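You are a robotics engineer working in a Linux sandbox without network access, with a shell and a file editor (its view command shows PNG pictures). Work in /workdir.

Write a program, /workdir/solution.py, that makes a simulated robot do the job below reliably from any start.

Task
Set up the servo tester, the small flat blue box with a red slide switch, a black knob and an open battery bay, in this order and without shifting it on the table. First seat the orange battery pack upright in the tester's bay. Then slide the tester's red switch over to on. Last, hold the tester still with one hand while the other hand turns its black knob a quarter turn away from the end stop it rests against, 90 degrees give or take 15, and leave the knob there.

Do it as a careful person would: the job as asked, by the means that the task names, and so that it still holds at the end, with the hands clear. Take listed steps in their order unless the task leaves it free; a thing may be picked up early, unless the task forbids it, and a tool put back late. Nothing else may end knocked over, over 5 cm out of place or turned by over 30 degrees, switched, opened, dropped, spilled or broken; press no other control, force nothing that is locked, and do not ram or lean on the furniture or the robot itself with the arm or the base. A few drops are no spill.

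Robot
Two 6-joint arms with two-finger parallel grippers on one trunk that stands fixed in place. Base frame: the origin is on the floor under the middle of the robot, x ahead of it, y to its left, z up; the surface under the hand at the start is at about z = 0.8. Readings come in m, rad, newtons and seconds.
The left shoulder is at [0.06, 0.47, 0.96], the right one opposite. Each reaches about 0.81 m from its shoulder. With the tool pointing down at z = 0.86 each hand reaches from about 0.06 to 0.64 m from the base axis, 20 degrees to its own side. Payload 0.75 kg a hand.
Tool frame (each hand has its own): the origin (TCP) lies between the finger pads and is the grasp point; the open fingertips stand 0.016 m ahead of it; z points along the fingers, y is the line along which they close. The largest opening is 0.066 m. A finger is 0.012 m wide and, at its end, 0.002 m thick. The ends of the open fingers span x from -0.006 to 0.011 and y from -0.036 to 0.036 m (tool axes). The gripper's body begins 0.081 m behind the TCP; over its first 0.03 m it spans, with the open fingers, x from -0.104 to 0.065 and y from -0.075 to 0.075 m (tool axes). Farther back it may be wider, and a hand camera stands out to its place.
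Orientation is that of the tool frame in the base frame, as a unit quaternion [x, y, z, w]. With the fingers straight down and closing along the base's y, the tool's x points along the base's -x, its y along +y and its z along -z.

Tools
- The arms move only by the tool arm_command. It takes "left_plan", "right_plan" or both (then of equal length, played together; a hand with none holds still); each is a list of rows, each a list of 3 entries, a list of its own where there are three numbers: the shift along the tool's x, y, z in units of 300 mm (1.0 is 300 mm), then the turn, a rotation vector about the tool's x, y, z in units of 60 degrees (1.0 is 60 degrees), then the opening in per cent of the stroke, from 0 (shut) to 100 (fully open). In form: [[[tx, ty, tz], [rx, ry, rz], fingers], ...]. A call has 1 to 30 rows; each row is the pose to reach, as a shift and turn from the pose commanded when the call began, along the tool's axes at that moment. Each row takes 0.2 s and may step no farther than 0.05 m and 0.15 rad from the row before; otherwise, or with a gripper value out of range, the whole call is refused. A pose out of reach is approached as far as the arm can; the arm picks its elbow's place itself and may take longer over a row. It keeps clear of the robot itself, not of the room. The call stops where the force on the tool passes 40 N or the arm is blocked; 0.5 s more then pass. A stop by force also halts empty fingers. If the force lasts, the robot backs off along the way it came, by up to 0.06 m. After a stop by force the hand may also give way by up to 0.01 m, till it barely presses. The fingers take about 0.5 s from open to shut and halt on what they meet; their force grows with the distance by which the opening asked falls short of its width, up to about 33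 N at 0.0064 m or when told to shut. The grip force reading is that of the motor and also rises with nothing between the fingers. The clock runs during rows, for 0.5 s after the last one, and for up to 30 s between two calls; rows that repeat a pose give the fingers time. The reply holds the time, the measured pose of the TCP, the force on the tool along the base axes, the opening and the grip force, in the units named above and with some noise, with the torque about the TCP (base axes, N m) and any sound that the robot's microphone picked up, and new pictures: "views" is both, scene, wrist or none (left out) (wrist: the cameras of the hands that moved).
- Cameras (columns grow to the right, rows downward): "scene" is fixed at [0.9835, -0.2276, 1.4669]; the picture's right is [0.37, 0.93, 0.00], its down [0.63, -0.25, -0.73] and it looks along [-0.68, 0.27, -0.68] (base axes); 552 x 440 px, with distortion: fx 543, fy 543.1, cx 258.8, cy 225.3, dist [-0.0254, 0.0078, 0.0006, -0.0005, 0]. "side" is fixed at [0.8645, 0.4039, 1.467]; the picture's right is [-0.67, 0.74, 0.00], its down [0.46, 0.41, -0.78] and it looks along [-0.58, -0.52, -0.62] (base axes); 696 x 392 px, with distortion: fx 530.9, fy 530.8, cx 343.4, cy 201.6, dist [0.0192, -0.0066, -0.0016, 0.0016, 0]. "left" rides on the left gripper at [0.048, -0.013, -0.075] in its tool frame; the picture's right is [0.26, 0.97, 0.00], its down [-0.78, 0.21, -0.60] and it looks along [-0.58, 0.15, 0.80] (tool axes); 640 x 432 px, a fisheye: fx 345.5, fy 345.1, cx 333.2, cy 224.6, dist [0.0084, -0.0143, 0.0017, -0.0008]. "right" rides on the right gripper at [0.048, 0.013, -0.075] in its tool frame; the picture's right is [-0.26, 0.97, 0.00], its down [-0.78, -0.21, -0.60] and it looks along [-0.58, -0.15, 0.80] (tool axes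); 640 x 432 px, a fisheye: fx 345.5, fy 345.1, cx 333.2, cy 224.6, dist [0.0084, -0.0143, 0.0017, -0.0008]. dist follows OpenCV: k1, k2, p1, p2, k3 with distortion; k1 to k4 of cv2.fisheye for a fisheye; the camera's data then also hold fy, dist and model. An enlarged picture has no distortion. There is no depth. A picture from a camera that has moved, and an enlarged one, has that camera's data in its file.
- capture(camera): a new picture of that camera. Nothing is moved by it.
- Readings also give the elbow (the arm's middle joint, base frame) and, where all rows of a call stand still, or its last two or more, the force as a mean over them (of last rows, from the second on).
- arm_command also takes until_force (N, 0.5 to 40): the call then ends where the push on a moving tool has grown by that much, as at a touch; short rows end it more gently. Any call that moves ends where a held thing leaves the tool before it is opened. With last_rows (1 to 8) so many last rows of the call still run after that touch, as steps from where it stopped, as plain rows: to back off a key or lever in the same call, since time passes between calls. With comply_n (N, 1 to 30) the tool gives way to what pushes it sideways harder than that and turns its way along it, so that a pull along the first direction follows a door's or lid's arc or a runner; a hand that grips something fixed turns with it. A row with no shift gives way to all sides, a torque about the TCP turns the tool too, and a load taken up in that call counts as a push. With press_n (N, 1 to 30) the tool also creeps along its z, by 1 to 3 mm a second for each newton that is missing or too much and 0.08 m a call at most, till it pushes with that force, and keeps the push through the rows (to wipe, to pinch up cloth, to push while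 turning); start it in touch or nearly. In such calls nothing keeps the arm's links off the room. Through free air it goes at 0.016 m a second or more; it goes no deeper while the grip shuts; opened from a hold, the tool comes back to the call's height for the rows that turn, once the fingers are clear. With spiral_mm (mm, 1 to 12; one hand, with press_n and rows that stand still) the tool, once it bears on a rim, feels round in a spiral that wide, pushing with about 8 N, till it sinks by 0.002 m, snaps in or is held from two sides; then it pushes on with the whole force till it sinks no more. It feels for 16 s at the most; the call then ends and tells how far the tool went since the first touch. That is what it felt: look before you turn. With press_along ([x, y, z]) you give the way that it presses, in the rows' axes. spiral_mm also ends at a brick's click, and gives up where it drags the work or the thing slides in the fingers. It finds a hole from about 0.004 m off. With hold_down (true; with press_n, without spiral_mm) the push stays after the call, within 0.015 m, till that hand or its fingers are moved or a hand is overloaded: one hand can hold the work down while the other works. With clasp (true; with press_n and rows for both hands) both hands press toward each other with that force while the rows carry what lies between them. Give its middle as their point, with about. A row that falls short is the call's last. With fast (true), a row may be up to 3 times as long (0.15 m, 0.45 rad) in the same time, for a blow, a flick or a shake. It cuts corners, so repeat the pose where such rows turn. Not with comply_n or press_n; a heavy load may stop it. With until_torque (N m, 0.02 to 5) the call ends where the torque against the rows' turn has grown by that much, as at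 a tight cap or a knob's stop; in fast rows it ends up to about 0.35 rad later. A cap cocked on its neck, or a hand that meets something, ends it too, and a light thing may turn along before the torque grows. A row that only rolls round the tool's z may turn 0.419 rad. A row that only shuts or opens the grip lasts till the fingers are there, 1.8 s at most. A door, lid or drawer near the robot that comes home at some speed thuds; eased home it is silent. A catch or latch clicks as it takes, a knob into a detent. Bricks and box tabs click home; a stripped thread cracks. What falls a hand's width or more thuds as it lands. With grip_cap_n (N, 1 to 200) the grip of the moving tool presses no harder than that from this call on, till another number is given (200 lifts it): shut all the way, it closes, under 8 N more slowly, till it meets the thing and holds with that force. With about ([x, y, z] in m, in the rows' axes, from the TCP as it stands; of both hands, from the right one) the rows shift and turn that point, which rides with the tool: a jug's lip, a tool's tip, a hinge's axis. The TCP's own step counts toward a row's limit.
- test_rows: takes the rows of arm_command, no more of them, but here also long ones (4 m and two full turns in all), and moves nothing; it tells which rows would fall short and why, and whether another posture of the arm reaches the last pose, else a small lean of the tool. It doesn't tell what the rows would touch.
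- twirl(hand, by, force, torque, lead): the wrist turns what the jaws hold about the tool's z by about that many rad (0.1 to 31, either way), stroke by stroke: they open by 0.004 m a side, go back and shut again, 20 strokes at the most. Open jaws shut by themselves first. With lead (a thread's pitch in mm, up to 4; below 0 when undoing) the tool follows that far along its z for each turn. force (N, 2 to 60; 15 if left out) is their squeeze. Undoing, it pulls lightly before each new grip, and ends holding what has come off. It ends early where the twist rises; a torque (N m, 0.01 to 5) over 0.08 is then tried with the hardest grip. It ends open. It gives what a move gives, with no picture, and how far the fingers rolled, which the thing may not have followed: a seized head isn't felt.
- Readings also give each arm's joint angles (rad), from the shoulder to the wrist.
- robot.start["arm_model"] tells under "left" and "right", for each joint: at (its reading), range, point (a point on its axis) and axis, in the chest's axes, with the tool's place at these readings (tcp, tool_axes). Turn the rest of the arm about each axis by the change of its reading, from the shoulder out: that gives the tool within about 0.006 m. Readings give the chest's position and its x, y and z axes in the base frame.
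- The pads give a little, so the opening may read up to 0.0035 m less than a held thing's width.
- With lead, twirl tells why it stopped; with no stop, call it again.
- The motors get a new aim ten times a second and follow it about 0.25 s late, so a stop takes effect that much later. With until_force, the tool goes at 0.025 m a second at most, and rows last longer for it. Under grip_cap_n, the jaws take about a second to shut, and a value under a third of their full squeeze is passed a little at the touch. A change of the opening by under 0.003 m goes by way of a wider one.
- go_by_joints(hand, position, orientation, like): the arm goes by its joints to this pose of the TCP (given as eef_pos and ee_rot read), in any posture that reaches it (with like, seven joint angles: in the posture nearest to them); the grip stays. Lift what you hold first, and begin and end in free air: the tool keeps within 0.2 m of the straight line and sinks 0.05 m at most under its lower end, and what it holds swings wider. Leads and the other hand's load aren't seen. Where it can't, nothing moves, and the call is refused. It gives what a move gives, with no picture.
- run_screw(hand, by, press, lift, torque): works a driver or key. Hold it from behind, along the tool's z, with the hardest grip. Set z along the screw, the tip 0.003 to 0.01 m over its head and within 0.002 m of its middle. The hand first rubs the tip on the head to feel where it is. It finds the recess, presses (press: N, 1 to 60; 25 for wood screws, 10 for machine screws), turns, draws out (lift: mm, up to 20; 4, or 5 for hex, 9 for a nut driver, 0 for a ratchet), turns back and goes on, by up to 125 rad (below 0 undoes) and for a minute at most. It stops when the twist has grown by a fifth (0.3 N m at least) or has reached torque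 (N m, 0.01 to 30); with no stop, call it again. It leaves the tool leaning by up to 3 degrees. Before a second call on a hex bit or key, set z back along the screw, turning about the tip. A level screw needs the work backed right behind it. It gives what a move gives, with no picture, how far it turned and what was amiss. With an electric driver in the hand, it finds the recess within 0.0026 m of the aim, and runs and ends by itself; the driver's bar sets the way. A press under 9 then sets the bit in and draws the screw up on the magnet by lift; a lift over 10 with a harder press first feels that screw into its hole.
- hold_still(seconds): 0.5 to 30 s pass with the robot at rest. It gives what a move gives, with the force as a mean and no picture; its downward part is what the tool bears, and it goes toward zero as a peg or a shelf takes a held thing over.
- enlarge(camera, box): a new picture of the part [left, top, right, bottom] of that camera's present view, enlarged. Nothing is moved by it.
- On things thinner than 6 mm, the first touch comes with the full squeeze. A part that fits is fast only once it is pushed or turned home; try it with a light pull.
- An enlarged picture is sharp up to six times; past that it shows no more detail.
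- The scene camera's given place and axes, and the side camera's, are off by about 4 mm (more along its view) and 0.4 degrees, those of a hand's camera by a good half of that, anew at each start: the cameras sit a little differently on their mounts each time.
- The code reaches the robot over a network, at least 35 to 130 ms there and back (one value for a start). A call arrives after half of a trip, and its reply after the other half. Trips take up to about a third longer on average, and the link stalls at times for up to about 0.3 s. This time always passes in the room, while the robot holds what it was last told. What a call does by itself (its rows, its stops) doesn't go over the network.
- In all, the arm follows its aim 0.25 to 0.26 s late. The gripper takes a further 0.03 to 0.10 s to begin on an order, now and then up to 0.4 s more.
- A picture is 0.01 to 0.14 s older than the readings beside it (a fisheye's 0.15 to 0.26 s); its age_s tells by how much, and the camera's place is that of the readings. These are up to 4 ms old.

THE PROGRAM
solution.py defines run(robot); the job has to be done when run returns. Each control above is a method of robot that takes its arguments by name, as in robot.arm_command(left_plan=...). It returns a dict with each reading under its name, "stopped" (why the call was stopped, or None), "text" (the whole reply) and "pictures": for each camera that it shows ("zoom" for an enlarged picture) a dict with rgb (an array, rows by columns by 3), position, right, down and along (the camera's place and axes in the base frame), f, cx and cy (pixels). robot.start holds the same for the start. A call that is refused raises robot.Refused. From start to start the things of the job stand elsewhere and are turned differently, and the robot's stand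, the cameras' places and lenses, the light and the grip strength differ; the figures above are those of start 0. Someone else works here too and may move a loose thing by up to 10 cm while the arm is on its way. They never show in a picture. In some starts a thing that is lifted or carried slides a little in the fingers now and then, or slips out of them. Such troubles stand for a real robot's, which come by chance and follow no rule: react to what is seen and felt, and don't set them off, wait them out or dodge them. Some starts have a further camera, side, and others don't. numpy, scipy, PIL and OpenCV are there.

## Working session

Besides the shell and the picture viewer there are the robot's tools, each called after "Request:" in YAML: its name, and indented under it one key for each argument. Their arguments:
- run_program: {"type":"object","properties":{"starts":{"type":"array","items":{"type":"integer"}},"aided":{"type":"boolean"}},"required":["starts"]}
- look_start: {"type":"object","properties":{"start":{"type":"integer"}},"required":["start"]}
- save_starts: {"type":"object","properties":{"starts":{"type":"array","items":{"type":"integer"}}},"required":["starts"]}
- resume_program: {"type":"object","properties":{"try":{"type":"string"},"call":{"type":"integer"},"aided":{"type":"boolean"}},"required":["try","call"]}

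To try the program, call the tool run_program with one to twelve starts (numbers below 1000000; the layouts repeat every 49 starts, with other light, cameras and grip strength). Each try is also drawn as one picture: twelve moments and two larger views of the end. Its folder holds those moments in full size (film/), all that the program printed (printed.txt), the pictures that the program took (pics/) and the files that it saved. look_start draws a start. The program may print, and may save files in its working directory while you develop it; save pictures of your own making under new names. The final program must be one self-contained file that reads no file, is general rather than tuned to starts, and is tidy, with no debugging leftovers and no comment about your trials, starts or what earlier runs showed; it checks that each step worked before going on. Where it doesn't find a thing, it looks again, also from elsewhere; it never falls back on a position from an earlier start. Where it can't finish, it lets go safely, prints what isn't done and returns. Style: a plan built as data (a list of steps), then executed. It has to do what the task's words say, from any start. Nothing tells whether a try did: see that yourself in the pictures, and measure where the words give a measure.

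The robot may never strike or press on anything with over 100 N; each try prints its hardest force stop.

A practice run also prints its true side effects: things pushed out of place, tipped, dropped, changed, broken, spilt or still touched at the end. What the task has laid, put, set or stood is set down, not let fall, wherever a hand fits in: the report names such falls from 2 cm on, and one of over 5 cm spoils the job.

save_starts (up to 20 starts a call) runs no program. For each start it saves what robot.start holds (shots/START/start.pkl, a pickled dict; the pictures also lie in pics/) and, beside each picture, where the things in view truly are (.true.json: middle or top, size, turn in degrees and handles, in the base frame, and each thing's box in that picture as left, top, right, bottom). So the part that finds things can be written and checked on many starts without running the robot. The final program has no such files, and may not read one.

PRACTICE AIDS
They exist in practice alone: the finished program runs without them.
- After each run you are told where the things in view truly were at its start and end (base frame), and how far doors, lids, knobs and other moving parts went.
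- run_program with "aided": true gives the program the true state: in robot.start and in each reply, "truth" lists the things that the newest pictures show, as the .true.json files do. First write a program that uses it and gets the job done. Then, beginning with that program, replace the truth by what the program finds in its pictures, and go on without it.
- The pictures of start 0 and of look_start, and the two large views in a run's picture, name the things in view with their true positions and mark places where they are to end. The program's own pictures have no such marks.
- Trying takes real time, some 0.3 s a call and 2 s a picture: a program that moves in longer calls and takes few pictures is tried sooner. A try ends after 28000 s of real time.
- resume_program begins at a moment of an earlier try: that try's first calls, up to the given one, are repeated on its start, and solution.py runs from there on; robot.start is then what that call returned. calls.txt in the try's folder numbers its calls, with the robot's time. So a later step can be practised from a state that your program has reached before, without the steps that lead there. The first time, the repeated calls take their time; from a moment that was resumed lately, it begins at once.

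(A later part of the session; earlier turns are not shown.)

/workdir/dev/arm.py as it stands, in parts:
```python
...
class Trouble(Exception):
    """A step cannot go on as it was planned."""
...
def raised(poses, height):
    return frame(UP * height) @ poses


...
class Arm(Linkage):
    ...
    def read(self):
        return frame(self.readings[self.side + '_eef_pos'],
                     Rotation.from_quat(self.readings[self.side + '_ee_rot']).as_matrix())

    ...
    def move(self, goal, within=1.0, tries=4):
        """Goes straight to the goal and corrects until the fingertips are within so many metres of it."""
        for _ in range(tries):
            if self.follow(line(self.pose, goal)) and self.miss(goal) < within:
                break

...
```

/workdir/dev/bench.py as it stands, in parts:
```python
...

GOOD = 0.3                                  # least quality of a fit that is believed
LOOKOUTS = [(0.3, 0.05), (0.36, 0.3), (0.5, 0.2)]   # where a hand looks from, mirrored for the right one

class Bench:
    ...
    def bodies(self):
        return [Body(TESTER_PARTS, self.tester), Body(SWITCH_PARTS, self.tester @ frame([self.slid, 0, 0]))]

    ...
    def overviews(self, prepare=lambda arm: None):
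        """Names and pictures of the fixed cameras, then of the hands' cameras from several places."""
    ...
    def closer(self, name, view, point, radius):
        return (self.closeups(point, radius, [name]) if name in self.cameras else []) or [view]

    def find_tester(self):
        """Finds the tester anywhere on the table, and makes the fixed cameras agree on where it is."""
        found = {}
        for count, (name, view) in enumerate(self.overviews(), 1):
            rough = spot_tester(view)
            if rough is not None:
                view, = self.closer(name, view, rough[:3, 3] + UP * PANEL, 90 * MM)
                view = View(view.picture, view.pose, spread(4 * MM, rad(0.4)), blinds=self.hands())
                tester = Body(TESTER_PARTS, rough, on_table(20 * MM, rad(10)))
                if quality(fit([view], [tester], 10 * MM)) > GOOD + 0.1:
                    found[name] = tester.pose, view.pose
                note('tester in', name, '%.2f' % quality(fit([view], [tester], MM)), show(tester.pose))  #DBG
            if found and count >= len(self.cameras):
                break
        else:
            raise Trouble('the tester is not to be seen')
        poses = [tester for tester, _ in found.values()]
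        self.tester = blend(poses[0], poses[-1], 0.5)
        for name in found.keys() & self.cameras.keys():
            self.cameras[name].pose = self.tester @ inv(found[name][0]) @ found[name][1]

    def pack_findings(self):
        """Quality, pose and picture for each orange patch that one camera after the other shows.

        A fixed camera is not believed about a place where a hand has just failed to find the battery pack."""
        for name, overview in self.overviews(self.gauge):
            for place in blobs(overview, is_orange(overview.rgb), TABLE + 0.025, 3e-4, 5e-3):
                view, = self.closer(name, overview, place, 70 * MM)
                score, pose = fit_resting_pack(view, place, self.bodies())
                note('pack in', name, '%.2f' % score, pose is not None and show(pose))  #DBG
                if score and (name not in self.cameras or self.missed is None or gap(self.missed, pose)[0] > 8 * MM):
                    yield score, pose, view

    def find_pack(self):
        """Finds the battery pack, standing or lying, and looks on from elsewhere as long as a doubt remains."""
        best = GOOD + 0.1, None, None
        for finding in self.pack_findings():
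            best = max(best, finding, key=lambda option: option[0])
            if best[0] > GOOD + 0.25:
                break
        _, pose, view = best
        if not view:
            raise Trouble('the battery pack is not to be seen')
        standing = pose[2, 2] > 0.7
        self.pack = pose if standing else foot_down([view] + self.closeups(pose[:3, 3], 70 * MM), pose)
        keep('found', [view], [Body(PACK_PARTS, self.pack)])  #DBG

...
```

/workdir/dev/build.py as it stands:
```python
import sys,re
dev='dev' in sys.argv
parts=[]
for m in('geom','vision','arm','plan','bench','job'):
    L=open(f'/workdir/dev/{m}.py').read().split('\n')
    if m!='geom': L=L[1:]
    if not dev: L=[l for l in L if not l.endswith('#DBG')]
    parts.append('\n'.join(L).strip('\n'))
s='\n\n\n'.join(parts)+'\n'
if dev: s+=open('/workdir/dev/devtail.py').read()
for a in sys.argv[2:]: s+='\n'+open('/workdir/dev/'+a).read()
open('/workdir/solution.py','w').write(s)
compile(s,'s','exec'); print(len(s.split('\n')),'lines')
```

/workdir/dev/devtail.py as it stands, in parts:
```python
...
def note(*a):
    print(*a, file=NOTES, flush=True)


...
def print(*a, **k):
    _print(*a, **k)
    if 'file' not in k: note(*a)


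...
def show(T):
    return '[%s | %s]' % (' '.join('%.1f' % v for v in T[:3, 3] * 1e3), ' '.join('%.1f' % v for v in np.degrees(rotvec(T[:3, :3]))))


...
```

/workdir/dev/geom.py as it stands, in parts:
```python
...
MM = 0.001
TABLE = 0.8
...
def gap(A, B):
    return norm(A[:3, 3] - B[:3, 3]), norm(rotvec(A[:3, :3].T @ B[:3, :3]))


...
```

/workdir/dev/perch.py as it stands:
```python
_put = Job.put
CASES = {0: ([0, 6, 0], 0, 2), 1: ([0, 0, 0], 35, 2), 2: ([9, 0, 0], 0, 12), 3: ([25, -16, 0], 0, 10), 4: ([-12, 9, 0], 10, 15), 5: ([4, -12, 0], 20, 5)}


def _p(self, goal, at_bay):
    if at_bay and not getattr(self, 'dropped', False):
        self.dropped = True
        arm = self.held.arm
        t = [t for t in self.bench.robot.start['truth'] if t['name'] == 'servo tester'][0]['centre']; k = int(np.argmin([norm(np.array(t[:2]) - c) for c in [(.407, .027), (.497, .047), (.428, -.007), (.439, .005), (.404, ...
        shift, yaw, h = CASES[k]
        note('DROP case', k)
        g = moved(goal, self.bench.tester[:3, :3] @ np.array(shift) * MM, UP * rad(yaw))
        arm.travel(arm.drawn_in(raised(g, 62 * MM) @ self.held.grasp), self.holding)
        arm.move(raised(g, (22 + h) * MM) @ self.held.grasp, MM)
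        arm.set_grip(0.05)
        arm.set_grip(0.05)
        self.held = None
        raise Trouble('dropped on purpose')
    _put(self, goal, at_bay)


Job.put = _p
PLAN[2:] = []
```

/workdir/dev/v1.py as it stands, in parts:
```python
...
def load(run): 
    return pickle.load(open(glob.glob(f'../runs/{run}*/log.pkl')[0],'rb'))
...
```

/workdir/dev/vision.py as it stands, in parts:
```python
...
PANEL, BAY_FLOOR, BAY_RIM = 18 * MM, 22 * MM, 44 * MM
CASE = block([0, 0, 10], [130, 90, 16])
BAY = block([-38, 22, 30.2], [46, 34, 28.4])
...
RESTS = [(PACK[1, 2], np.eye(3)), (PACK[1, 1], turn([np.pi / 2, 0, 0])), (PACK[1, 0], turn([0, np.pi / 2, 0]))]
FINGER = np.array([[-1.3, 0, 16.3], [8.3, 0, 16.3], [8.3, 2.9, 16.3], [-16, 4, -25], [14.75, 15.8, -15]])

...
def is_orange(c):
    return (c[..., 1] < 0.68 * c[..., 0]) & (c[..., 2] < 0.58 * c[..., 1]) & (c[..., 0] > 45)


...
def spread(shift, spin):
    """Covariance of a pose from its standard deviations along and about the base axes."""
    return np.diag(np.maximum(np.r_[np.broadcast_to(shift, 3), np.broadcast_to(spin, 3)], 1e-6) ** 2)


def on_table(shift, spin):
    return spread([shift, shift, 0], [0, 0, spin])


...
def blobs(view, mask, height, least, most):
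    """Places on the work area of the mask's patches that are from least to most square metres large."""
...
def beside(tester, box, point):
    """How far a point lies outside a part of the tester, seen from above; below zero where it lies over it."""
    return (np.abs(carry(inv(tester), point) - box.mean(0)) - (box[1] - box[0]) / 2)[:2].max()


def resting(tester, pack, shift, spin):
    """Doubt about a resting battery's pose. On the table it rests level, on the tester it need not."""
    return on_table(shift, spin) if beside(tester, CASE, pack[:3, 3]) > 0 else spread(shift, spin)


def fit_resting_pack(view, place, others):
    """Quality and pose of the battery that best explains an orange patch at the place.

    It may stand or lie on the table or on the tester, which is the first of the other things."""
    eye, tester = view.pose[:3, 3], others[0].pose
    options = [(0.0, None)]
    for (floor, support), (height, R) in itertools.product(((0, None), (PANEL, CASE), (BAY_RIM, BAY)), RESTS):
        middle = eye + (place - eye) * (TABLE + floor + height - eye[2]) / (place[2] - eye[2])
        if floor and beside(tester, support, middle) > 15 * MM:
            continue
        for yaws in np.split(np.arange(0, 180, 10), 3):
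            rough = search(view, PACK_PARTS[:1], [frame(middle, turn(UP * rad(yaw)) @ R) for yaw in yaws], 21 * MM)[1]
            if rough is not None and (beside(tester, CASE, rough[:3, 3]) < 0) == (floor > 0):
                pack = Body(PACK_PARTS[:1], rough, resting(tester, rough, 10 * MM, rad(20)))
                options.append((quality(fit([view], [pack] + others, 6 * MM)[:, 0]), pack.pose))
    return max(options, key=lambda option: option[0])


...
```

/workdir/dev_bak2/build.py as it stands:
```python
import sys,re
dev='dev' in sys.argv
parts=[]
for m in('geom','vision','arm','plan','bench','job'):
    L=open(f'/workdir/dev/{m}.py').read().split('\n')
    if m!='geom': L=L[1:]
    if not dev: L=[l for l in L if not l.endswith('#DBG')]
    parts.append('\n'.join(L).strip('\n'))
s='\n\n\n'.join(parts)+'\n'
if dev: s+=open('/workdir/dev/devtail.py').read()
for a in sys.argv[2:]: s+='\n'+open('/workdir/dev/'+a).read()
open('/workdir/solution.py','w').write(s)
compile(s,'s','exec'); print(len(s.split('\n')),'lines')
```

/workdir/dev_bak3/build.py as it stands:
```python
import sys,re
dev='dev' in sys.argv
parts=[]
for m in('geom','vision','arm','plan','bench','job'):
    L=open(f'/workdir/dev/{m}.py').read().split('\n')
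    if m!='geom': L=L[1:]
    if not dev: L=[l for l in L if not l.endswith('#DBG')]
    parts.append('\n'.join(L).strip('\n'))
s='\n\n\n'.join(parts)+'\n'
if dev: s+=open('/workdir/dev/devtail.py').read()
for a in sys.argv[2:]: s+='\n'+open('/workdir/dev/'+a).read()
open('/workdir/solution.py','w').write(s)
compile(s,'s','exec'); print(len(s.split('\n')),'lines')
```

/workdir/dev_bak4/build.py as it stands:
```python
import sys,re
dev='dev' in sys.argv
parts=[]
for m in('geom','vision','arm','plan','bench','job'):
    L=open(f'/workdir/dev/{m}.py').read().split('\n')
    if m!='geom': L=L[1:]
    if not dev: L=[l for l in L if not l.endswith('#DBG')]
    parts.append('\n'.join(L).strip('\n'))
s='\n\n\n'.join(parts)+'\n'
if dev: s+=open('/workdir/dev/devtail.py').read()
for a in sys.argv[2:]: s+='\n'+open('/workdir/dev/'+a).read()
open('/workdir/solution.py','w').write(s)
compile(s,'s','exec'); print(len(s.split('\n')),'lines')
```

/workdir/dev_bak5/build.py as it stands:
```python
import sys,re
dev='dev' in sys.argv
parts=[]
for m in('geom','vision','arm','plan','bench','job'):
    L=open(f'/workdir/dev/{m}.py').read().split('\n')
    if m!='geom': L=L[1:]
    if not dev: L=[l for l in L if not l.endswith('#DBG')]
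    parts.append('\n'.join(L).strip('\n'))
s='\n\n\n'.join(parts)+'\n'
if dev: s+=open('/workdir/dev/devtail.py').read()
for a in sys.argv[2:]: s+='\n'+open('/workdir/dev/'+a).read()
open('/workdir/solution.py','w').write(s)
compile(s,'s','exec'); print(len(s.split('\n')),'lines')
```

```bash
cd /workdir; for s in 63706 90921 107252 74590 118104; do echo "#### $s"; sed -n '/DROP/,$p' runs/036_start$s/notes.txt | grep -E "DROP|^pack in|While|^sight|^gripped|TRUTH|carry cost" | awk '/TRUTH/{t=substr($0,1,60); if(t==p)next; p=t; print t; next} /^sight/{print substr($0,1,42), substr($0,index($0,"pack [")); next} {print}' | cut -c1-130 | head -24; done
```

```text
#### 63706
DROP case 0
While trying to seat the battery pack in the bay: dropped on purpose.
   TRUTH ry pack ([0.445, 0.236, 0.836], 107.0, 0);  switch 
pack in scene 0.69 [298.4 56.8 811.0 | 69.0 69.7 69.7]
   TRUTH ry pack ([0.303, 0.054, 0.811], 91.0, 90);  switch 
carry cost 5.8 r tilt 6 bank -0 bend0.68 lift1.13 > r tilt 6 bank -0 bend1.20 lift0.86 width 0.034 at 6 [ 0.42 -0.12]
sight right ['0.66', '0.66'] [75 93] [ 1.8 pack [0.5 -0.0 -0.2 | 0.0 0.2 -0.0]
sight right ['0.60', '0.60'] [68 94] [ 0.5 pack [0.1 -0.0 0.1 | 0.0 0.3 -0.0]
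sight right ['0.54', '0.54'] [62 94] [-0.1 pack [-0.2 -0.0 -0.1 | 0.0 -0.2 -0.0]
gripped 0.0331 0.03400000000000001 [0.4 -0.2 -0.6 | -0.2 0.1 -0.1]
pack in scene 0.65 [421.2 -119.0 811.0 | 80.8 47.1 47.1]
   TRUTH ry pack ([0.425, -0.121, 0.811], 61.0, 90);  switch
carry cost 2.5 l tilt48 bank  0 bend0.90 lift1.13 > l tilt42 bank -0 bend1.37 lift0.74 width 0.034 at 21 seat
sight left ['0.76', '0.76'] [223 274] [ 2. pack [-0.0 0.0 0.0 | -0.0 -0.0 -0.0]
sight left ['0.63', '0.63'] [72 94] [-0.3  pack [0.2 -0.0 -0.7 | 0.0 0.1 0.0]
sight left ['0.59', '0.59'] [58 78] [ 0.2  pack [0.2 -0.0 -0.5 | 0.0 0.0 0.0]
sight left ['0.52', '0.50'] [49 78] [ 0.   pack [-0.4 0.0 -0.1 | -0.0 -0.1 0.0]
gripped 0.0332 0.03400000000000001 [-0.2 0.1 0.2 | -0.1 -0.2 -0.0]
   TRUTH ry pack ([0.427, 0.066, 0.858], -88.0, 0);  switch 
#### 90921
DROP case 1
While trying to seat the battery pack in the bay: dropped on purpose.
   TRUTH ry pack ([0.314, 0.1, 0.836], -167.0, 0);  switch 0
pack in scene 0.66 [440.4 60.5 859.0 | 2.5 16.0 37.7]
   TRUTH ry pack ([0.458, 0.067, 0.88], -144.0, 0);  switch 
carry cost 1.2 l tilt17 bank-14 bend0.91 lift0.91 > l tilt18 bank -0 bend0.96 lift0.89 width 0.034 at 13 seat
sight left ['0.81', '0.81'] [168 188] [-2. pack [-0.0 -0.0 0.0 | 0.0 -0.0 0.0]
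sight left ['0.01', '0.52'] [59 94] [-0.7  pack [10.3 -5.4 25.5 | -6.5 -14.0 -1.8]
While trying to seat the battery pack in the bay: the battery pack is not where it was.
pack in scene 0.65 [440.7 60.5 859.1 | 2.7 15.8 37.8]
pack in side 0.71 [445.6 67.7 856.0 | -0.2 0.1 36.5]
carry cost 1.0 l tilt18 bank  0 bend0.77 lift1.01 > l tilt18 bank  0 bend0.98 lift0.89 width 0.022 at 6 seat
sight left ['0.18', '0.81'] [168 188] [-1. pack [-0.0 -0.0 0.0 | 0.0 -0.0 0.0]
sight left ['0.11', '0.40'] [39 78] [-1.9  pack [8.7 -13.3 23.1 | -4.7 0.5 -0.3]
sight left ['0.51', '0.51'] [50 78] [ 0.3  pack [-0.1 2.5 1.5 | 3.8 -0.3 -0.1]
sight left ['0.60', '0.60'] [31 32] [-0.1  pack [0.1 0.3 -0.8 | 0.9 -0.1 0.2]
gripped 0.0212 0.022000000000000002 [-0.2 0.9 0.2 | -1.1 -0.1 -0.0]
   TRUTH ry pack ([0.457, 0.069, 0.858], -179.0, 0);  switch
#### 107252
DROP case 2
While trying to seat the battery pack in the bay: dropped on purpose.
   TRUTH ry pack ([0.502, 0.099, 0.836], 172.0, 0);  switch 
pack in scene 0.65 [496.2 -117.5 811.0 | 72.9 63.2 63.2]
   TRUTH ry pack ([0.492, -0.121, 0.811], -98.0, 90);  switc
carry cost 4.8 r tilt18 bank -0 bend1.11 lift0.93 > r tilt72 bank  0 bend0.97 lift1.19 width 0.034 at 6 [ 0.36 -0.12]
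sight right ['0.61', '0.58'] [59 82] [-9.8 pack [3.4 0.0 10.0 | 0.0 8.2 0.0]
sight right ['0.67', '0.63'] [64 82] [-0.8 pack [0.1 -0.0 -0.1 | -0.0 0.1 0.0]
sight right ['0.52', '0.52'] [53 82] [ 0.1 pack [0.2 -0.0 0.3 | -0.0 -0.1 0.0]
gripped 0.0332 0.03400000000000001 [0.9 -0.6 -1.5 | 0.1 0.2 -0.1]
While trying to seat the battery pack in the bay: the battery pack has slipped out of the fingers.
pack in scene 0.66 [495.7 -115.8 811.0 | 72.9 63.4 63.4]
   TRUTH ry pack ([0.491, -0.119, 0.811], -98.0, 90);  switc
carry cost 4.9 r tilt 6 bank  0 bend0.88 lift1.03 > r tilt 6 bank  0 bend1.47 lift0.71 width 0.034 at 6 [ 0.36 -0.12]
sight right ['0.56', '0.55'] [63 94] [ 6.8 pack [-1.7 0.0 -6.1 | 0.0 4.3 -0.0]
sight right ['0.68', '0.68'] [77 94] [ 1.7 pack [-1.7 0.0 0.8 | 0.0 -0.1 0.0]
sight right ['0.58', '0.58'] [66 94] [ 0.1 pack [-0.3 0.0 0.0 | -0.0 -0.2 -0.0]
sight right ['0.60', '0.60'] [68 94] [-0.1 pack [0.1 0.0 0.1 | -0.0 -0.1 -0.0]
gripped 0.033 0.03400000000000001 [0.5 -0.1 1.9 | -0.1 0.1 0.2]
pack in scene 0.62 [362.4 -117.9 811.0 | 89.9 5.2 5.2]
   TRUTH ry pack ([0.358, -0.121, 0.811], 7.0, 90);  switch 
carry cost 2.6 r tilt42 bank -0 bend1.84 lift0.66 > r tilt48 bank -0 bend1.55 lift0.67 width 0.034 at 21 seat
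sight right ['0.78', '0.78'] [169 198] [-1 pack [-0.0 0.0 0.0 | 0.0 -0.0 -0.0]
sight right ['0.68', '0.68'] [77 94] [-0.1 pack [-0.1 -0.0 -0.0 | -0.0 0.1 -0.0]
#### 74590
DROP case 4
While trying to seat the battery pack in the bay: dropped on purpose.
   TRUTH ry pack ([0.391, 0.304, 0.836], -125.0, 0);  switch
pack in scene 0.68 [397.6 194.6 811.0 | 89.8 6.5 6.5]
   TRUTH ry pack ([0.397, 0.193, 0.811], -172.0, 90);  switc
carry cost 2.6 l tilt42 bank  0 bend1.97 lift0.58 > l tilt48 bank  0 bend1.56 lift0.65 width 0.034 at 21 seat
sight left ['0.73', '0.73'] [160 200] [ 3. pack [-0.0 -0.0 0.0 | -0.0 -0.0 -0.0]
sight left ['0.60', '0.60'] [68 94] [-0.5  pack [-0.1 0.0 -0.2 | 0.0 -0.2 0.0]
sight left ['0.57', '0.57'] [64 92] [-0.4  pack [0.1 -0.0 0.1 | 0.0 0.2 -0.0]
sight left ['0.57', '0.57'] [62 88] [ 0.   pack [-0.0 -0.0 0.0 | 0.0 -0.0 -0.0]
gripped 0.0328 0.034000000000000016 [0.6 -0.9 -0.4 | 0.1 -0.1 0.1]
   TRUTH ry pack ([0.445, 0.078, 0.858], 12.0, 0);  switch 0
#### 118104
DROP case 5
While trying to seat the battery pack in the bay: dropped on purpose.
   TRUTH ry pack ([0.517, 0.262, 0.836], 24.0, 0);  switch 0
pack in scene 0.67 [547.3 75.4 873.4 | -0.4 0.5 135.7]
   TRUTH ry pack ([0.543, 0.067, 0.88], -44.0, 0);  switch 0
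carry cost 1.6 l tilt30 bank -0 bend0.98 lift0.89 > l tilt30 bank -0 bend0.87 lift0.98 width 0.022 at 6 seat
sight left ['0.71', '0.71'] [157 200] [ 4. pack [0.0 0.0 0.0 | -0.0 0.0 -0.0]
sight left ['0.69', '0.69'] [68 78] [-2.4  pack [-4.0 4.5 6.1 | -0.1 -2.1 0.4]
sight left ['0.72', '0.71'] [70 78] [ 0.   pack [0.0 -0.1 0.2 | -0.3 0.6 0.1]
sight left ['0.70', '0.70'] [69 78] [ 0.3  pack [0.1 0.0 0.2 | 0.2 0.4 -0.2]
sight left ['0.61', '0.62'] [61 78] [-0.3  pack [0.3 -0.5 -0.1 | -0.7 0.5 2.0]
gripped 0.0211 0.022000000000000002 [0.5 -0.6 -0.8 | 1.9 0.5 1.2]
   TRUTH ry pack ([0.555, 0.077, 0.858], -66.0, 0);  switch 
```

```bash
cd /workdir/dev; python3 - <<'E'
def sub(f,a,b):
    s=open(f).read(); assert s.count(a)==1,(f,a,s.count(a)); open(f,'w').write(s.replace(a,b))
sub('vision.py','''def resting(tester, pack, shift, spin):
    """Doubt about a resting battery's pose. On the table it rests level, on the tester it need not."""
    return on_table(shift, spin) if beside(tester, CASE, pack[:3, 3]) > 0 else spread(shift, spin)
''','''def floor_under(tester, pack):
    """Height over the table of what lies under the battery's middle."""
    return max(floor for floor, support in FLOORS if beside(tester, support, pack[:3, 3]) < 0 or not floor)


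def resting(tester, pack, shift, spin):
    """Doubt about a resting battery's pose. On the table it rests level, on the tester it need not."""
    return spread(shift, [spin / 2, spin / 2, spin]) if floor_under(tester, pack) else on_table(shift, spin)
''')
sub('vision.py','itertools.product(((0, None), (PANEL, CASE), (BAY_RIM, BAY)), RESTS)','itertools.product(FLOORS, RESTS)')
sub('vision.py','(beside(tester, CASE, rough[:3, 3]) < 0) == (floor > 0):','floor_under(tester, rough) == floor:')
sub('vision.py','''FINGER = np''','''FLOORS = [(0, CASE), (PANEL, CASE), (BAY_RIM, BAY)]
FINGER = np''')
s=open('bench.py').read()
a=s.index('    def pack_findings(self):'); b=s.index('        standing = pose')
s=s[:a]+'''    def pack_findings(self):
        """Quality, pose and picture for each orange patch that one camera after the other shows."""
        for name, overview in self.overviews(self.gauge):
            for place in blobs(overview, is_orange(overview.rgb), TABLE + 0.025, 3e-4, 5e-3):
                view, = self.closer(name, overview, place, 70 * MM)
                score, pose = fit_resting_pack(view, place, self.bodies())
                note('pack in', name, '%.2f' % score, pose is not None and show(pose))  #DBG
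                if score > FAIR:
                    yield score, pose, view

    def find_pack(self):
        """Finds the battery pack. It looks on from elsewhere after a dim finding, or one that has misled a hand."""
        findings = []
        for score, pose, view in self.pack_findings():
            findings.append((score, pose, view))
            if score > SURE and (self.missed is None or gap(self.missed, pose)[0] > 8 * MM):
                break
        else:
            if not findings:
                raise Trouble('the battery pack is not to be seen')
            _, pose, view = max(findings, key=lambda finding: finding[0])
'''+s[b:]
open('bench.py','w').write(s)
sub('bench.py','''GOOD = 0.3                                  # least quality of a fit that is believed
''','''GOOD, FAIR, SURE = 0.3, 0.4, 0.55           # quality of a fit that confirms a pose, suggests one and settles it
''')
sub('bench.py','GOOD + 0.1:','FAIR:')
for f in ('bench.py','job.py','vision.py','arm.py','plan.py'):
    s=open(f).read().replace('GOOD, FAIR, SURE','USABLE, FAIR, SURE').replace('GOOD','USABLE'); open(f,'w').write(s)
s=open('perch.py').read()
s=s.replace("        arm.move(raised(g, (22","        if not self.held:\n            self.dropped = False\n            raise Trouble('slipped')\n        arm.move(raised(g, (22")
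s=s.replace("{0: ([0, 6, 0], 0, 2), 1: ([0, 0, 0], 35, 2), 2: ([9, 0, 0], 0, 12), 3: ([25, -16, 0], 0, 10), 4: ([-12, 9, 0], 10, 15), 5: ([4, -12, 0], 20, 5)}","{0: ([0, -6, 0], 0, 2), 1: ([0, 0, 0], 35, 2), 2: ([9, 0, 0], 0, 3), 3: ([25, -16, 0], 0, 10), 4: ([5, -4, 0], 10, 15), 5: ([0, -24, 0], 0, 5)}")
open('perch.py','w').write(s)
E
grep -n "USABLE\|FAIR\|SURE" *.py | grep -v "^[a-z][0-9]" | cut -c1-140; python3 build.py dev perch.py noside.py
```

```text
bench.py:4:USABLE, FAIR, SURE = 0.3, 0.4, 0.55           # quality of a fit that confirms a pose, suggests one and settles it
bench.py:66:                if quality(fit([view], [tester], 10 * MM)) > FAIR:
bench.py:85:                if score > FAIR:
bench.py:93:            if score > SURE and (self.missed is None or gap(self.missed, pose)[0] > 8 * MM):
bench.py:109:        if quality(tally) > USABLE:
bench.py:143:            self.seated = quality(tally) > USABLE and distance < 4 * MM and angle < rad(8)
bench.py:169:        if quality(tally) < USABLE:
bench.py:171:        if quality(tally) < 0.7 * USABLE:
bench.py:186:        if quality(tally) < USABLE:
bench.py:200:            if sag and quality(tally[:, 0]) > 2 * USABLE:
bench.py:204:        if tally[1:, 1, 1].sum() > 150 and quality(tally[1:, 1]) < USABLE:
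bench.py:206:        if quality(tally[:, 0]) < USABLE:
1828 lines
```

Request:
run_program:
  starts: [63706,90921,107252,101807,74590,118104]
  aided: true

```text
start 63706: the program ran to its end; ended at 150 s after 73 calls; force stops 0; side effects: none; picture: runs/037_start63706/film.png
truly, at the start (base frame, m): battery pack middle [0.445, 0.236, 0.836], turned 107.0 degrees; servo tester bay top [0.427, 0.066, 0.822], turned -87.0 degrees; servo tester switch middle [0.381, 0.072, 0.825], slid to 0.0 (shut 0.0, open 0.012); servo tester middle [0.407, 0.027, 0.822], turned -87.0 degrees; servo tester knob middle [0.391, -0.008, 0.826], turned to -70.0 degrees (shut -70.0, open 70.0); extension lead plug middle [0.425, 0.028, 0.825], turned -87.0 degrees
truly, at the end (base frame, m): battery pack middle [0.427, 0.064, 0.858], turned -88.0 degrees; servo tester bay top [0.427, 0.066, 0.822], turned -87.0 degrees; servo tester switch middle [0.381, 0.072, 0.825], slid to 0.0 (shut 0.0, open 0.012); servo tester middle [0.407, 0.027, 0.822], turned -87.0 degrees; servo tester knob middle [0.391, -0.008, 0.826], turned to -70.0 degrees (shut -70.0, open 70.0); extension lead plug middle [0.425, 0.028, 0.825], turned -87.0 degrees; hex driver middle [0.653, -0.58, 0.804], turned 164.0 degrees
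truly, parts that move: servo tester switch slides from 0 (shut) to 12 (open) mm: 0 at the start, 0 to 0 on the way, 0 at the end; servo tester knob turns from -70 (shut) to 70 (open) degrees: -70 at the start, -70 to -70 on the way, -70 at the end; servo tester bay contact slides from 0 (shut) to 2 (open) mm: -0 at the start, -0 to 2.1 on the way, 2 at the end; throttle knob turns from -60 (shut) to 60 (open) degrees: -60 at the start, -60 to -60 on the way, -60 at the end; thrust stand arming switch slides from 0 (shut) to 12 (open) mm: 0 at the start, 0 to 0 on the way, 0 at the end
has side: True
While trying to seat the battery pack in the bay: dropped on purpose.
All steps are done.
calls 73 pictures 30 clock 150.0

start 90921: the program ran to its end; ended at 133 s after 71 calls; force stops 0; side effects: none; picture: runs/037_start90921/film.png
truly, at the start (base frame, m): battery pack middle [0.314, 0.1, 0.836], turned -167.0 degrees; servo tester bay top [0.459, 0.068, 0.822], turned 1.0 degrees; servo tester switch middle [0.451, 0.022, 0.825], slid to 0.0 (shut 0.0, open 0.012); servo tester middle [0.497, 0.047, 0.822], turned 1.0 degrees; servo tester knob middle [0.531, 0.029, 0.826], turned to -70.0 degrees (shut -70.0, open 70.0)
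truly, at the end (base frame, m): battery pack middle [0.458, 0.069, 0.858], turned -179.0 degrees; servo tester bay top [0.459, 0.068, 0.822], turned 1.0 degrees; servo tester switch middle [0.451, 0.022, 0.825], slid to 0.0 (shut 0.0, open 0.012); servo tester middle [0.497, 0.047, 0.822], turned 1.0 degrees; servo tester knob middle [0.531, 0.029, 0.826], turned to -70.0 degrees (shut -70.0, open 70.0); servo tester bay contact middle [0.459, 0.068, 0.819], slid to 0.002 (shut 0.0, open 0.002); extension lead plug middle [0.497, 0.065, 0.825], turned 1.0 degrees
truly, parts that move: servo tester switch slides from 0 (shut) to 12 (open) mm: 0 at the start, 0 to 0 on the way, 0 at the end; servo tester knob turns from -70 (shut) to 70 (open) degrees: -70 at the start, -70 to -70 on the way, -70 at the end; servo tester bay contact slides from 0 (shut) to 2 (open) mm: -0 at the start, -0 to 2.1 on the way, 2 at the end; throttle knob turns from -60 (shut) to 60 (open) degrees: -60 at the start, -60 to -60 on the way, -60 at the end; thrust stand arming switch slides from 0 (shut) to 12 (open) mm: 0 at the start, 0 to 0 on the way, 0 at the end
has side: True
While trying to seat the battery pack in the bay: dropped on purpose.
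All steps are done.
calls 71 pictures 29 clock 132.7

start 107252: the program ran to its end; ended at 198 s after 109 calls; force stops 0; side effects: none; picture: runs/037_start107252/film.png
truly, at the start (base frame, m): battery pack middle [0.502, 0.099, 0.836], turned 172.0 degrees; servo tester bay top [0.42, -0.05, 0.822], turned 110.0 degrees; servo tester switch middle [0.466, -0.042, 0.825], slid to 0.0 (shut 0.0, open 0.012); servo tester middle [0.428, -0.007, 0.822], turned 110.0 degrees; servo tester knob middle [0.433, 0.031, 0.826], turned to -70.0 degrees (shut -70.0, open 70.0); extension lead plug middle [0.411, -0.013, 0.825], turned 110.0 degrees; servo extension lead middle [0.617, -0.029, 0.808]
truly, at the end (base frame, m): battery pack middle [0.42, -0.048, 0.858], turned -70.0 degrees; servo tester bay top [0.42, -0.05, 0.822], turned 110.0 degrees; servo tester switch middle [0.466, -0.042, 0.825], slid to 0.0 (shut 0.0, open 0.012); servo tester middle [0.428, -0.007, 0.822], turned 110.0 degrees; servo tester knob middle [0.433, 0.031, 0.826], turned to -70.0 degrees (shut -70.0, open 70.0); extension lead plug middle [0.411, -0.013, 0.825], turned 110.0 degrees
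truly, parts that move: servo tester switch slides from 0 (shut) to 12 (open) mm: 0 at the start, 0 to 0 on the way, 0 at the end; servo tester knob turns from -70 (shut) to 70 (open) degrees: -70 at the start, -70 to -70 on the way, -70 at the end; servo tester bay contact slides from 0 (shut) to 2 (open) mm: -0 at the start, -0 to 2.1 on the way, 2 at the end; throttle knob turns from -60 (shut) to 60 (open) degrees: -60 at the start, -60 to -60 on the way, -60 at the end; thrust stand arming switch slides from 0 (shut) to 12 (open) mm: 0 at the start, 0 to 0 on the way, 0 at the end; second folding propeller half turns from 0 (shut) to 85 (open) degrees: -0 at the start, -0 to -0 on the way, -0 at the end
has side: True
While trying to seat the battery pack in the bay: dropped on purpose.
While trying to seat the battery pack in the bay: the battery pack has slipped out of the fingers.
All steps are done.
calls 109 pictures 46 clock 197.4

start 101807: the program ran to its end; ended at 183 s after 94 calls; force stops 0; side effects: none; picture: runs/037_start101807/film.png
truly, at the start (base frame, m): battery pack middle [0.542, 0.12, 0.836], turned -162.0 degrees; servo tester bay top [0.402, 0.029, 0.822], turned -3.0 degrees; servo tester switch middle [0.392, -0.017, 0.825], slid to 0.0 (shut 0.0, open 0.012); servo tester middle [0.439, 0.005, 0.822], turned -3.0 degrees; servo tester knob middle [0.472, -0.015, 0.826], turned to -70.0 degrees (shut -70.0, open 70.0); extension lead plug middle [0.44, 0.023, 0.825], turned -3.0 degrees
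truly, at the end (base frame, m): battery pack middle [0.404, 0.028, 0.858], turned 173.0 degrees; servo tester bay top [0.404, 0.027, 0.822], turned -6.0 degrees; servo tester switch middle [0.391, -0.018, 0.825], slid to 0.0 (shut 0.0, open 0.012); servo tester middle [0.439, 0.001, 0.822], turned -6.0 degrees; servo tester knob middle [0.471, -0.021, 0.826], turned to -70.0 degrees (shut -70.0, open 70.0); extension lead plug middle [0.441, 0.019, 0.825], turned -6.0 degrees
truly, parts that move: servo tester switch slides from 0 (shut) to 12 (open) mm: 0 at the start, 0 to 0 on the way, 0 at the end; servo tester knob turns from -70 (shut) to 70 (open) degrees: -70 at the start, -70 to -70 on the way, -70 at the end; servo tester bay contact slides from 0 (shut) to 2 (open) mm: -0 at the start, -0 to 2.1 on the way, 2 at the end; throttle knob turns from -60 (shut) to 60 (open) degrees: -60 at the start, -60 to -60 on the way, -60 at the end; thrust stand arming switch slides from 0 (shut) to 12 (open) mm: 0 at the start, 0 to 0 on the way, 0 at the end; top table drawer unit drawer slides from 0 (shut) to 445 (open) mm: 0 at the start, 0 to 0 on the way, 0 at the end; second table drawer unit drawer slides from 0 (shut) to 445 (open) mm: 0 at the start, 0 to 0 on the way, 0 at the end
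has side: True
While trying to seat the battery pack in the bay: dropped on purpose.
All steps are done.
calls 94 pictures 37 clock 182.9

start 74590: the program ran to its end; ended at 116 s after 64 calls; force stops 0; side effects: none; picture: runs/037_start74590/film.png
truly, at the start (base frame, m): battery pack middle [0.391, 0.304, 0.836], turned -125.0 degrees; servo tester bay top [0.446, 0.08, 0.822], turned -167.0 degrees; servo tester switch middle [0.443, 0.127, 0.825], slid to 0.0 (shut 0.0, open 0.012); servo tester middle [0.404, 0.093, 0.822], turned -167.0 degrees; servo tester knob middle [0.367, 0.103, 0.826], turned to -70.0 degrees (shut -70.0, open 70.0); extension lead plug middle [0.408, 0.075, 0.825], turned -167.0 degrees; servo extension lead middle [0.641, 0.056, 0.806]
truly, at the end (base frame, m): battery pack middle [0.446, 0.08, 0.858], turned -167.0 degrees; servo tester bay top [0.446, 0.08, 0.822], turned -167.0 degrees; servo tester switch middle [0.443, 0.127, 0.825], slid to 0.0 (shut 0.0, open 0.012); servo tester middle [0.404, 0.093, 0.822], turned -167.0 degrees; servo tester knob middle [0.367, 0.103, 0.826], turned to -70.0 degrees (shut -70.0, open 70.0); extension lead plug middle [0.408, 0.075, 0.825], turned -167.0 degrees; hex driver middle [0.653, -0.58, 0.804], turned 164.0 degrees
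truly, parts that move: servo tester switch slides from 0 (shut) to 12 (open) mm: 0 at the start, 0 to 0 on the way, 0 at the end; servo tester knob turns from -70 (shut) to 70 (open) degrees: -70 at the start, -70 to -70 on the way, -70 at the end; servo tester bay contact slides from 0 (shut) to 2 (open) mm: -0 at the start, -0 to 2.1 on the way, 2 at the end; throttle knob turns from -60 (shut) to 60 (open) degrees: -60 at the start, -60 to -60 on the way, -60 at the end; thrust stand arming switch slides from 0 (shut) to 12 (open) mm: 0 at the start, 0 to 0 on the way, 0 at the end
has side: True
While trying to seat the battery pack in the bay: dropped on purpose.
All steps are done.
calls 64 pictures 25 clock 115.9

start 118104: the program ran to its end; ended at 340 s after 166 calls; force stops 0; side effects: none; picture: runs/037_start118104/film.png
truly, at the start (base frame, m): battery pack middle [0.517, 0.262, 0.836], turned 24.0 degrees; servo tester bay top [0.553, 0.077, 0.822], turned -65.0 degrees; servo tester switch middle [0.508, 0.065, 0.825], slid to 0.0 (shut 0.0, open 0.012); servo tester middle [0.549, 0.033, 0.822], turned -65.0 degrees; servo tester knob middle [0.547, -0.005, 0.826], turned to -70.0 degrees (shut -70.0, open 70.0); extension lead plug middle [0.565, 0.04, 0.825], turned -65.0 degrees
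truly, at the end (base frame, m): battery pack middle [0.552, 0.076, 0.858], turned 114.0 degrees; servo tester bay top [0.553, 0.077, 0.822], turned -65.0 degrees; servo tester switch middle [0.508, 0.065, 0.825], slid to 0.0 (shut 0.0, open 0.012); servo tester middle [0.549, 0.033, 0.822], turned -65.0 degrees; servo tester knob middle [0.547, -0.005, 0.826], turned to -70.0 degrees (shut -70.0, open 70.0); extension lead plug middle [0.565, 0.041, 0.825], turned -65.0 degrees
truly, parts that move: servo tester switch slides from 0 (shut) to 12 (open) mm: 0 at the start, 0 to 0 on the way, 0 at the end; servo tester knob turns from -70 (shut) to 70 (open) degrees: -70 at the start, -70 to -70 on the way, -70 at the end; servo tester bay contact slides from 0 (shut) to 2 (open) mm: -0 at the start, -0 to 2.1 on the way, 2 at the end; throttle knob turns from -60 (shut) to 60 (open) degrees: -60 at the start, -60 to -60 on the way, -60 at the end; thrust stand arming switch slides from 0 (shut) to 12 (open) mm: 0 at the start, 0 to 0 on the way, 0 at the end; top table drawer unit drawer slides from 0 (shut) to 445 (open) mm: 0 at the start, 0 to 0 on the way, 0 at the end; second table drawer unit drawer slides from 0 (shut) to 445 (open) mm: 0 at the start, 0 to 0 on the way, 0 at the end
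has side: True
While trying to seat the battery pack in the bay: dropped on purpose.
While trying to seat the battery pack in the bay: the battery pack has slipped out of the fingers.
While trying to seat the battery pack in the bay: the battery pack is not where it was.
All steps are done.
calls 166 pictures 69 clock 340.0
```

```bash
cd /workdir; for s in 63706 90921 101807 118104; do echo "#### $s"; sed -n '/DROP/,$p' runs/037_start$s/notes.txt | grep -E "DROP|^pack in|While|^gripped|TRUTH|carry cost" | awk '/TRUTH/{t=substr($0,1,120); if(t==p)next; p=t; print t; next} {print}' | cut -c1-130 | head -24; done
```

```text
#### 63706
DROP case 0
While trying to seat the battery pack in the bay: dropped on purpose.
   TRUTH ry pack ([0.445, 0.236, 0.836], 107.0, 0);  switch 0.0;  tester ([0.407, 0.027, 0.822], -87.0, 0); er knob -70.
pack in scene 0.51 [534.3 79.4 811.0 | 66.3 73.7 73.7]
pack in left 0.52 [535.7 79.9 811.0 | 66.2 73.9 73.9]
pack in left 0.33 [530.8 86.2 817.0 | -4.2 89.9 4.2]
pack in left 0.55 [535.2 77.5 811.0 | 66.2 73.9 73.9]
   TRUTH ry pack ([0.544, 0.074, 0.812], 96.0, 89);  switch 0.0;  tester ([0.407, 0.027, 0.822], -87.0, 0); er knob -70.
carry cost 3.4 l tilt30 bank -0 bend0.89 lift1.07 > l tilt60 bank  0 bend1.45 lift0.81 width 0.034 at 13 seat
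gripped 0.0333 0.03400000000000001 [-1.2 0.8 -0.4 | -0.2 -0.0 0.1]
   TRUTH ry pack ([0.427, 0.064, 0.858], -88.0, 0);  switch 0.0;  tester ([0.407, 0.027, 0.822], -87.0, 0); er knob -70.
#### 90921
DROP case 1
While trying to seat the battery pack in the bay: dropped on purpose.
   TRUTH ry pack ([0.314, 0.1, 0.836], -167.0, 0);  switch 0.0;  tester ([0.497, 0.047, 0.822], 1.0, 0); er knob -70.0
pack in scene 0.52 [452.8 65.8 878.4 | -0.0 2.0 35.7]
pack in left 0.53 [454.0 69.1 882.0 | 0.8 0.0 35.9]
pack in left 0.68 [454.9 63.5 879.7 | 2.0 -0.1 35.4]
   TRUTH ry pack ([0.458, 0.067, 0.88], -144.0, 0);  switch 0.0;  tester ([0.497, 0.047, 0.822], 1.0, 0); er knob -70.0;
carry cost 1.1 l tilt10 bank  1 bend0.83 lift0.91 > l tilt12 bank -0 bend0.86 lift0.94 width 0.034 at 13 seat
gripped 0.0331 0.034000000000000016 [0.2 0.2 -0.7 | -0.2 -0.4 -0.3]
   TRUTH ry pack ([0.458, 0.069, 0.858], -179.0, 0);  switch 0.0;  tester ([0.497, 0.047, 0.822], 1.0, 0); er knob -70.0
#### 101807
DROP case 3
While trying to seat the battery pack in the bay: dropped on purpose.
   TRUTH ry pack ([0.542, 0.12, 0.836], -162.0, 0);  switch 0.0;  tester ([0.439, 0.005, 0.822], -3.0, 0); er knob -70.0
pack in scene 0.63 [534.3 65.6 811.0 | 89.5 10.8 10.8]
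   TRUTH ry pack ([0.531, 0.064, 0.812], -166.0, 92);  switch 0.0;  tester ([0.439, 0.005, 0.822], -3.0, 0); er knob -70
carry cost 25.9 l tilt45 bank  0 bend1.12 lift1.02 > l tilt45 bank  0 bend1.34 lift0.92 width 0.034 at 6 [0.36 0.12]
gripped 0.0329 0.03400000000000001 [-1.2 0.2 1.5 | -0.2 0.0 0.1]
pack in scene 0.72 [360.4 121.3 811.0 | 42.9 99.9 99.9]
   TRUTH ry pack ([0.356, 0.118, 0.811], 134.0, 90);  switch 0.0;  tester ([0.439, 0.001, 0.822], -6.0, 0); er knob -70.
carry cost 2.7 l tilt48 bank  0 bend1.21 lift0.98 > l tilt42 bank -0 bend1.33 lift0.76 width 0.034 at 21 seat
gripped 0.0331 0.03400000000000001 [-0.8 -1.1 0.4 | -0.1 0.1 -0.4]
   TRUTH ry pack ([0.404, 0.028, 0.858], 173.0, 0);  switch 0.0;  tester ([0.439, 0.001, 0.822], -6.0, 0); er knob -70.0
#### 118104
DROP case 5
While trying to seat the battery pack in the bay: dropped on purpose.
   TRUTH ry pack ([0.517, 0.262, 0.836], 24.0, 0);  switch 0.0;  tester ([0.549, 0.033, 0.822], -65.0, 0); er knob -70.0
pack in scene 0.57 [427.9 -17.0 811.0 | 70.1 67.9 67.9]
   TRUTH ry pack ([0.425, -0.024, 0.811], 88.0, 90);  switch 0.0;  tester ([0.549, 0.033, 0.822], -65.0, 0); er knob -70
carry cost 6.0 r tilt15 bank  0 bend0.78 lift1.09 > r tilt15 bank  0 bend1.34 lift0.79 width 0.034 at 6 [ 0.36 -0.06]
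gripped 0.0331 0.03400000000000001 [0.6 -0.2 1.1 | 0.4 0.1 0.3]
While trying to seat the battery pack in the bay: the battery pack has slipped out of the fingers.
pack in scene 0.63 [435.3 -22.9 811.0 | 68.7 70.2 70.2]
   TRUTH ry pack ([0.432, -0.03, 0.811], 91.0, 90);  switch 0.0;  tester ([0.549, 0.033, 0.822], -65.0, 0); er knob -70.
carry cost 6.0 r tilt15 bank -0 bend0.84 lift1.06 > r tilt15 bank -0 bend1.08 lift0.94 width 0.034 at 6 [ 0.36 -0.06]
gripped 0.0332 0.034000000000000016 [-0.8 -0.3 -0.2 | -0.2 -0.1 -0.0]
pack in scene 0.72 [360.8 -60.2 811.0 | 80.6 47.4 47.4]
   TRUTH ry pack ([0.358, -0.067, 0.811], -119.0, 90);  switch 0.0;  tester ([0.549, 0.033, 0.822], -65.0, 0); er knob -
carry cost 3.4 l tilt30 bank  0 bend1.10 lift0.96 > l tilt60 bank  0 bend0.71 lift1.20 width 0.034 at 13 seat
While trying to seat the battery pack in the bay: the battery pack is not where it was.
   TRUTH ry pack ([0.306, -0.109, 0.811], -117.0, 90);  switch 0.0;  tester ([0.549, 0.033, 0.822], -65.0, 0); er knob -
pack in scene 0.63 [308.7 -101.9 811.0 | 80.4 48.0 48.0]
carry cost 5.7 r tilt 0 bank  0 bend1.48 lift0.71 > r tilt 0 bank  0 bend1.14 lift0.89 width 0.034 at 6 [ 0.36 -0.06]
gripped 0.0334 0.03400000000000001 [1.0 -1.0 1.4 | 0.5 -0.2 -0.0]
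pack in scene 0.70 [361.6 -58.2 811.0 | 75.2 59.1 59.1]
   TRUTH ry pack ([0.359, -0.065, 0.811], -103.0, 90);  switch 0.0;  tester ([0.549, 0.033, 0.822], -65.0, 0); er knob -
carry cost 3.9 l tilt30 bank  0 bend0.96 lift1.03 > l tilt60 bank -0 bend0.71 lift1.20 width 0.034 at 13 seat
gripped 0.033 0.034 [0.1 0.6 1.3 | -0.1 0.0 0.1]
```

```bash
cd /workdir; grep -n "carry cost 3.4" -A22 runs/037_start118104/notes.txt | cut -c1-175 | sed 's/terms.*//' | head -24; python3 - <<'E'
import pickle,numpy as np
P=pickle.load(open('runs/037_start118104/log.pkl','rb'))
last=None
for i,(n,kw,r) in enumerate(P['log']):
    c=[t['centre'] for t in r.get('truth') or [] if t['name']=='battery pack']
    if c and c[0]!=last and 85<i<125: print(i,n,r.get('clock'),c[0],'L',r.get('left_eef_pos'),'R',r.get('right_eef_pos'))
    if c: last=c[0]
E
```

```text
92:carry cost 3.4 l tilt30 bank  0 bend1.10 lift0.96 > l tilt60 bank  0 bend0.71 lift1.20 width 0.034 at 13 seat
93-   171.2 l n39 way -+-+-- miss [-3  7 -1 -4  2 -5] mm [-1.8 -0.4 -4.3] 
94-sight left ['0.86', '0.86'] [246 265] [ 0.6 -1.9  5.4 -0.6 -3.1 -0.9] surprise 4 sd [0.3 0.5 0.6] pack [-0.0 0.0 0.0 | -0.0 -0.0 -0.0]
95-   183.9 l n47 way -+++-- miss [-2 -6  8  5 -4  0] mm [-0.7  0.8  1.3] 
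96-sight left ['0.64', '0.64'] [73 94] [-0.3  1.2 -1.2  0.4 -0.1  0.5] surprise 1 sd [0.6 1.1 0.7] pack [1.6 0.0 -1.5 | -0.0 0.4 0.0]
97-   187.2 l n 9 way ++-+-+ miss [-1  2  0  1  0  0] mm [-0.4 -0.1 -1.1] 
98-sight left ['0.00', '0.00'] [ 0 94] [-0.1  0.2 -0.1  0.1  0.1  0. ] surprise 0 sd [0.7 1.  0.7] pack [0.0 0.0 0.0 | 0.0 -0.0 -0.0]
99-While trying to seat the battery pack in the bay: the battery pack is not where it was.
100-   TRUTH ry pack ([0.306, -0.109, 0.811], -117.0, 90);  switch 0.0;  tester ([0.549, 0.033, 0.822], -65.0, 0); er knob -70.0
101-== recover
102-   192.6 l n15 way +-+-++ miss [ 0 -1 -2 -1  0 -2] mm [ 0.1 -0.6  1.4] 
103-   197.9 l n18 way +-+-++ miss [-3  0 -3 -1  0  0] mm [ 0.4 -1.2  1. ] 
104-tester in scene 0.83 [552.5 39.1 800.0 | 0.0 0.0 -65.7]
105-inspect [[308, 348]] [0.0 0.1 -0.0 | -0.0 -0.0 -0.0]
106-seated? [[0, 56]] [0.0 0.0 0.0 | 0.0 0.0 -0.0]
107-controls 0.0 [160.6]
108-pack in scene 0.63 [308.7 -101.9 811.0 | 80.4 48.0 48.0]
109-   TRUTH ry pack ([0.306, -0.109, 0.811], -117.0, 90);  switch 0.0;  tester ([0.549, 0.033, 0.822], -65.0, 0); er knob -70.0
110-== seat the battery pack in the bay
111-spots [[0.36, -0.12], [0.36, -0.06], [0.36, 0.0], [0.36, 0.06], [0.36, 0.12], [0.42, -0.12], [0.42, -0.06], [0.42, 0.0], [0.42, 0.06], [0.42, 0.12], [0.48, -0.12], [0.48, 
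112-carry cost 5.7 r tilt 0 bank  0 bend1.48 lift0.71 > r tilt 0 bank  0 bend1.14 lift0.89 width 0.034 at 6 [ 0.36 -0.06]
113-   208.8 r n22 way +++--+ miss [ 2 -4  3  0 -2  7] mm [-1.   0.5  1.1] 
114-sight right ['0.35', '0.64'] [69 87] [ 8.6 -1.  -1.8 -1.3 -1.8  0.8] surprise 2 sd [4.9 6.  0.8] pack [3.6 -0.0 0.7 | -0.0 0.6 -0.0]
92 arm_command 187.2 [0.306, -0.109, 0.811] L [0.3323, -0.0479, 0.8527] R [0.3289, -0.3603, 1.0241]
113 arm_command 221.0 [0.305, -0.11, 0.811] L [0.3301, 0.3472, 1.0242] R [0.2988, -0.1067, 0.8219]
114 arm_command 227.7 [0.357, -0.065, 0.851] L [0.3301, 0.3472, 1.0243] R [0.3504, -0.0619, 0.8624]
117 arm_command 231.1 [0.357, -0.069, 0.824] L [0.3301, 0.3472, 1.0243] R [0.3505, -0.066, 0.8346]
118 arm_command 233.2 [0.358, -0.067, 0.817] L [0.3301, 0.3472, 1.0244] R [0.351, -0.0643, 0.827]
121 arm_command 236.8 [0.358, -0.066, 0.813] L [0.3301, 0.3472, 1.0244] R [0.3514, -0.0637, 0.8239]
122 arm_command 238.9 [0.358, -0.066, 0.811] L [0.3301, 0.3472, 1.0244] R [0.3517, -0.0638, 0.8215]
```

```bash
cd /workdir
cd dev; python3 build.py; cd ..; python3 -m pyflakes solution.py 2>&1 | head; awk 'length>120{print FILENAME": "FNR": "length": "$0}' solution.py; python3 - <<'E'
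import ast,re
s=open('solution.py').read()
t=ast.parse(s)
names=set()
for n in ast.walk(t):
    if isinstance(n,(ast.FunctionDef,ast.ClassDef)): names.add(n.name)
for n in t.body:
    if isinstance(n,ast.Assign):
        for x in ast.walk(n.targets[0]):
            if isinstance(x,ast.Name): names.add(x.id)
for n in ast.walk(t):
    if isinstance(n,ast.Attribute) and isinstance(n.ctx,ast.Store): names.add(n.attr)
print('once:',[n for n in names if len(re.findall(r'\b'+n+r'\b',s))<2])
# unused locals
for f in ast.walk(t):
    if isinstance(f,ast.FunctionDef):
        st={x.id for x in ast.walk(f) if isinstance(x,ast.Name) and isinstance(x.ctx,ast.Store)}|{a.arg for a in f.args.args}
        ld={x.id for x in ast.walk(f) if isinstance(x,ast.Name) and isinstance(x.ctx,ast.Load)}
        u=st-ld-{'_','self'}
        if u: print(f.name,u)
print([i for i,m in enumerate(re.finditer(r'\n{4,}',s))], len(s.split('\n')))
print(re.findall(r'\b(?:note|show|keep|truth|describe)\(',s))
E
```

```text
1688 lines
python3.13: No module named pyflakes
solution.py: 456: 125:     _, apparent = search(view, body.parts, [body.pose], 0.19 * norm(sight), lean(heading(sight), np.arccos(-unit(sight)[2])))
solution.py: 1021: 128:         return np.hstack([np.maximum(pose_cost(arm, poses, PACK_OPENING, obstacles, 12 * MM), arm.strain(raised(poses, height)))
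solution.py: 1159: 123:                     total = cost + hold_cost[batch] + cramped(separation(arm_part, other_part[batch]), APART, 3 * APART, 4)
solution.py: 1324: 124:         """Calibrates the arm on the tester and gives its camera's picture in a list, which is empty if it shows too little.
solution.py: 1351: 121:         """Measures with every camera where the battery in the hand is, which may have sagged or swung in the fingers."""
once: []
[] 1688
[]
```

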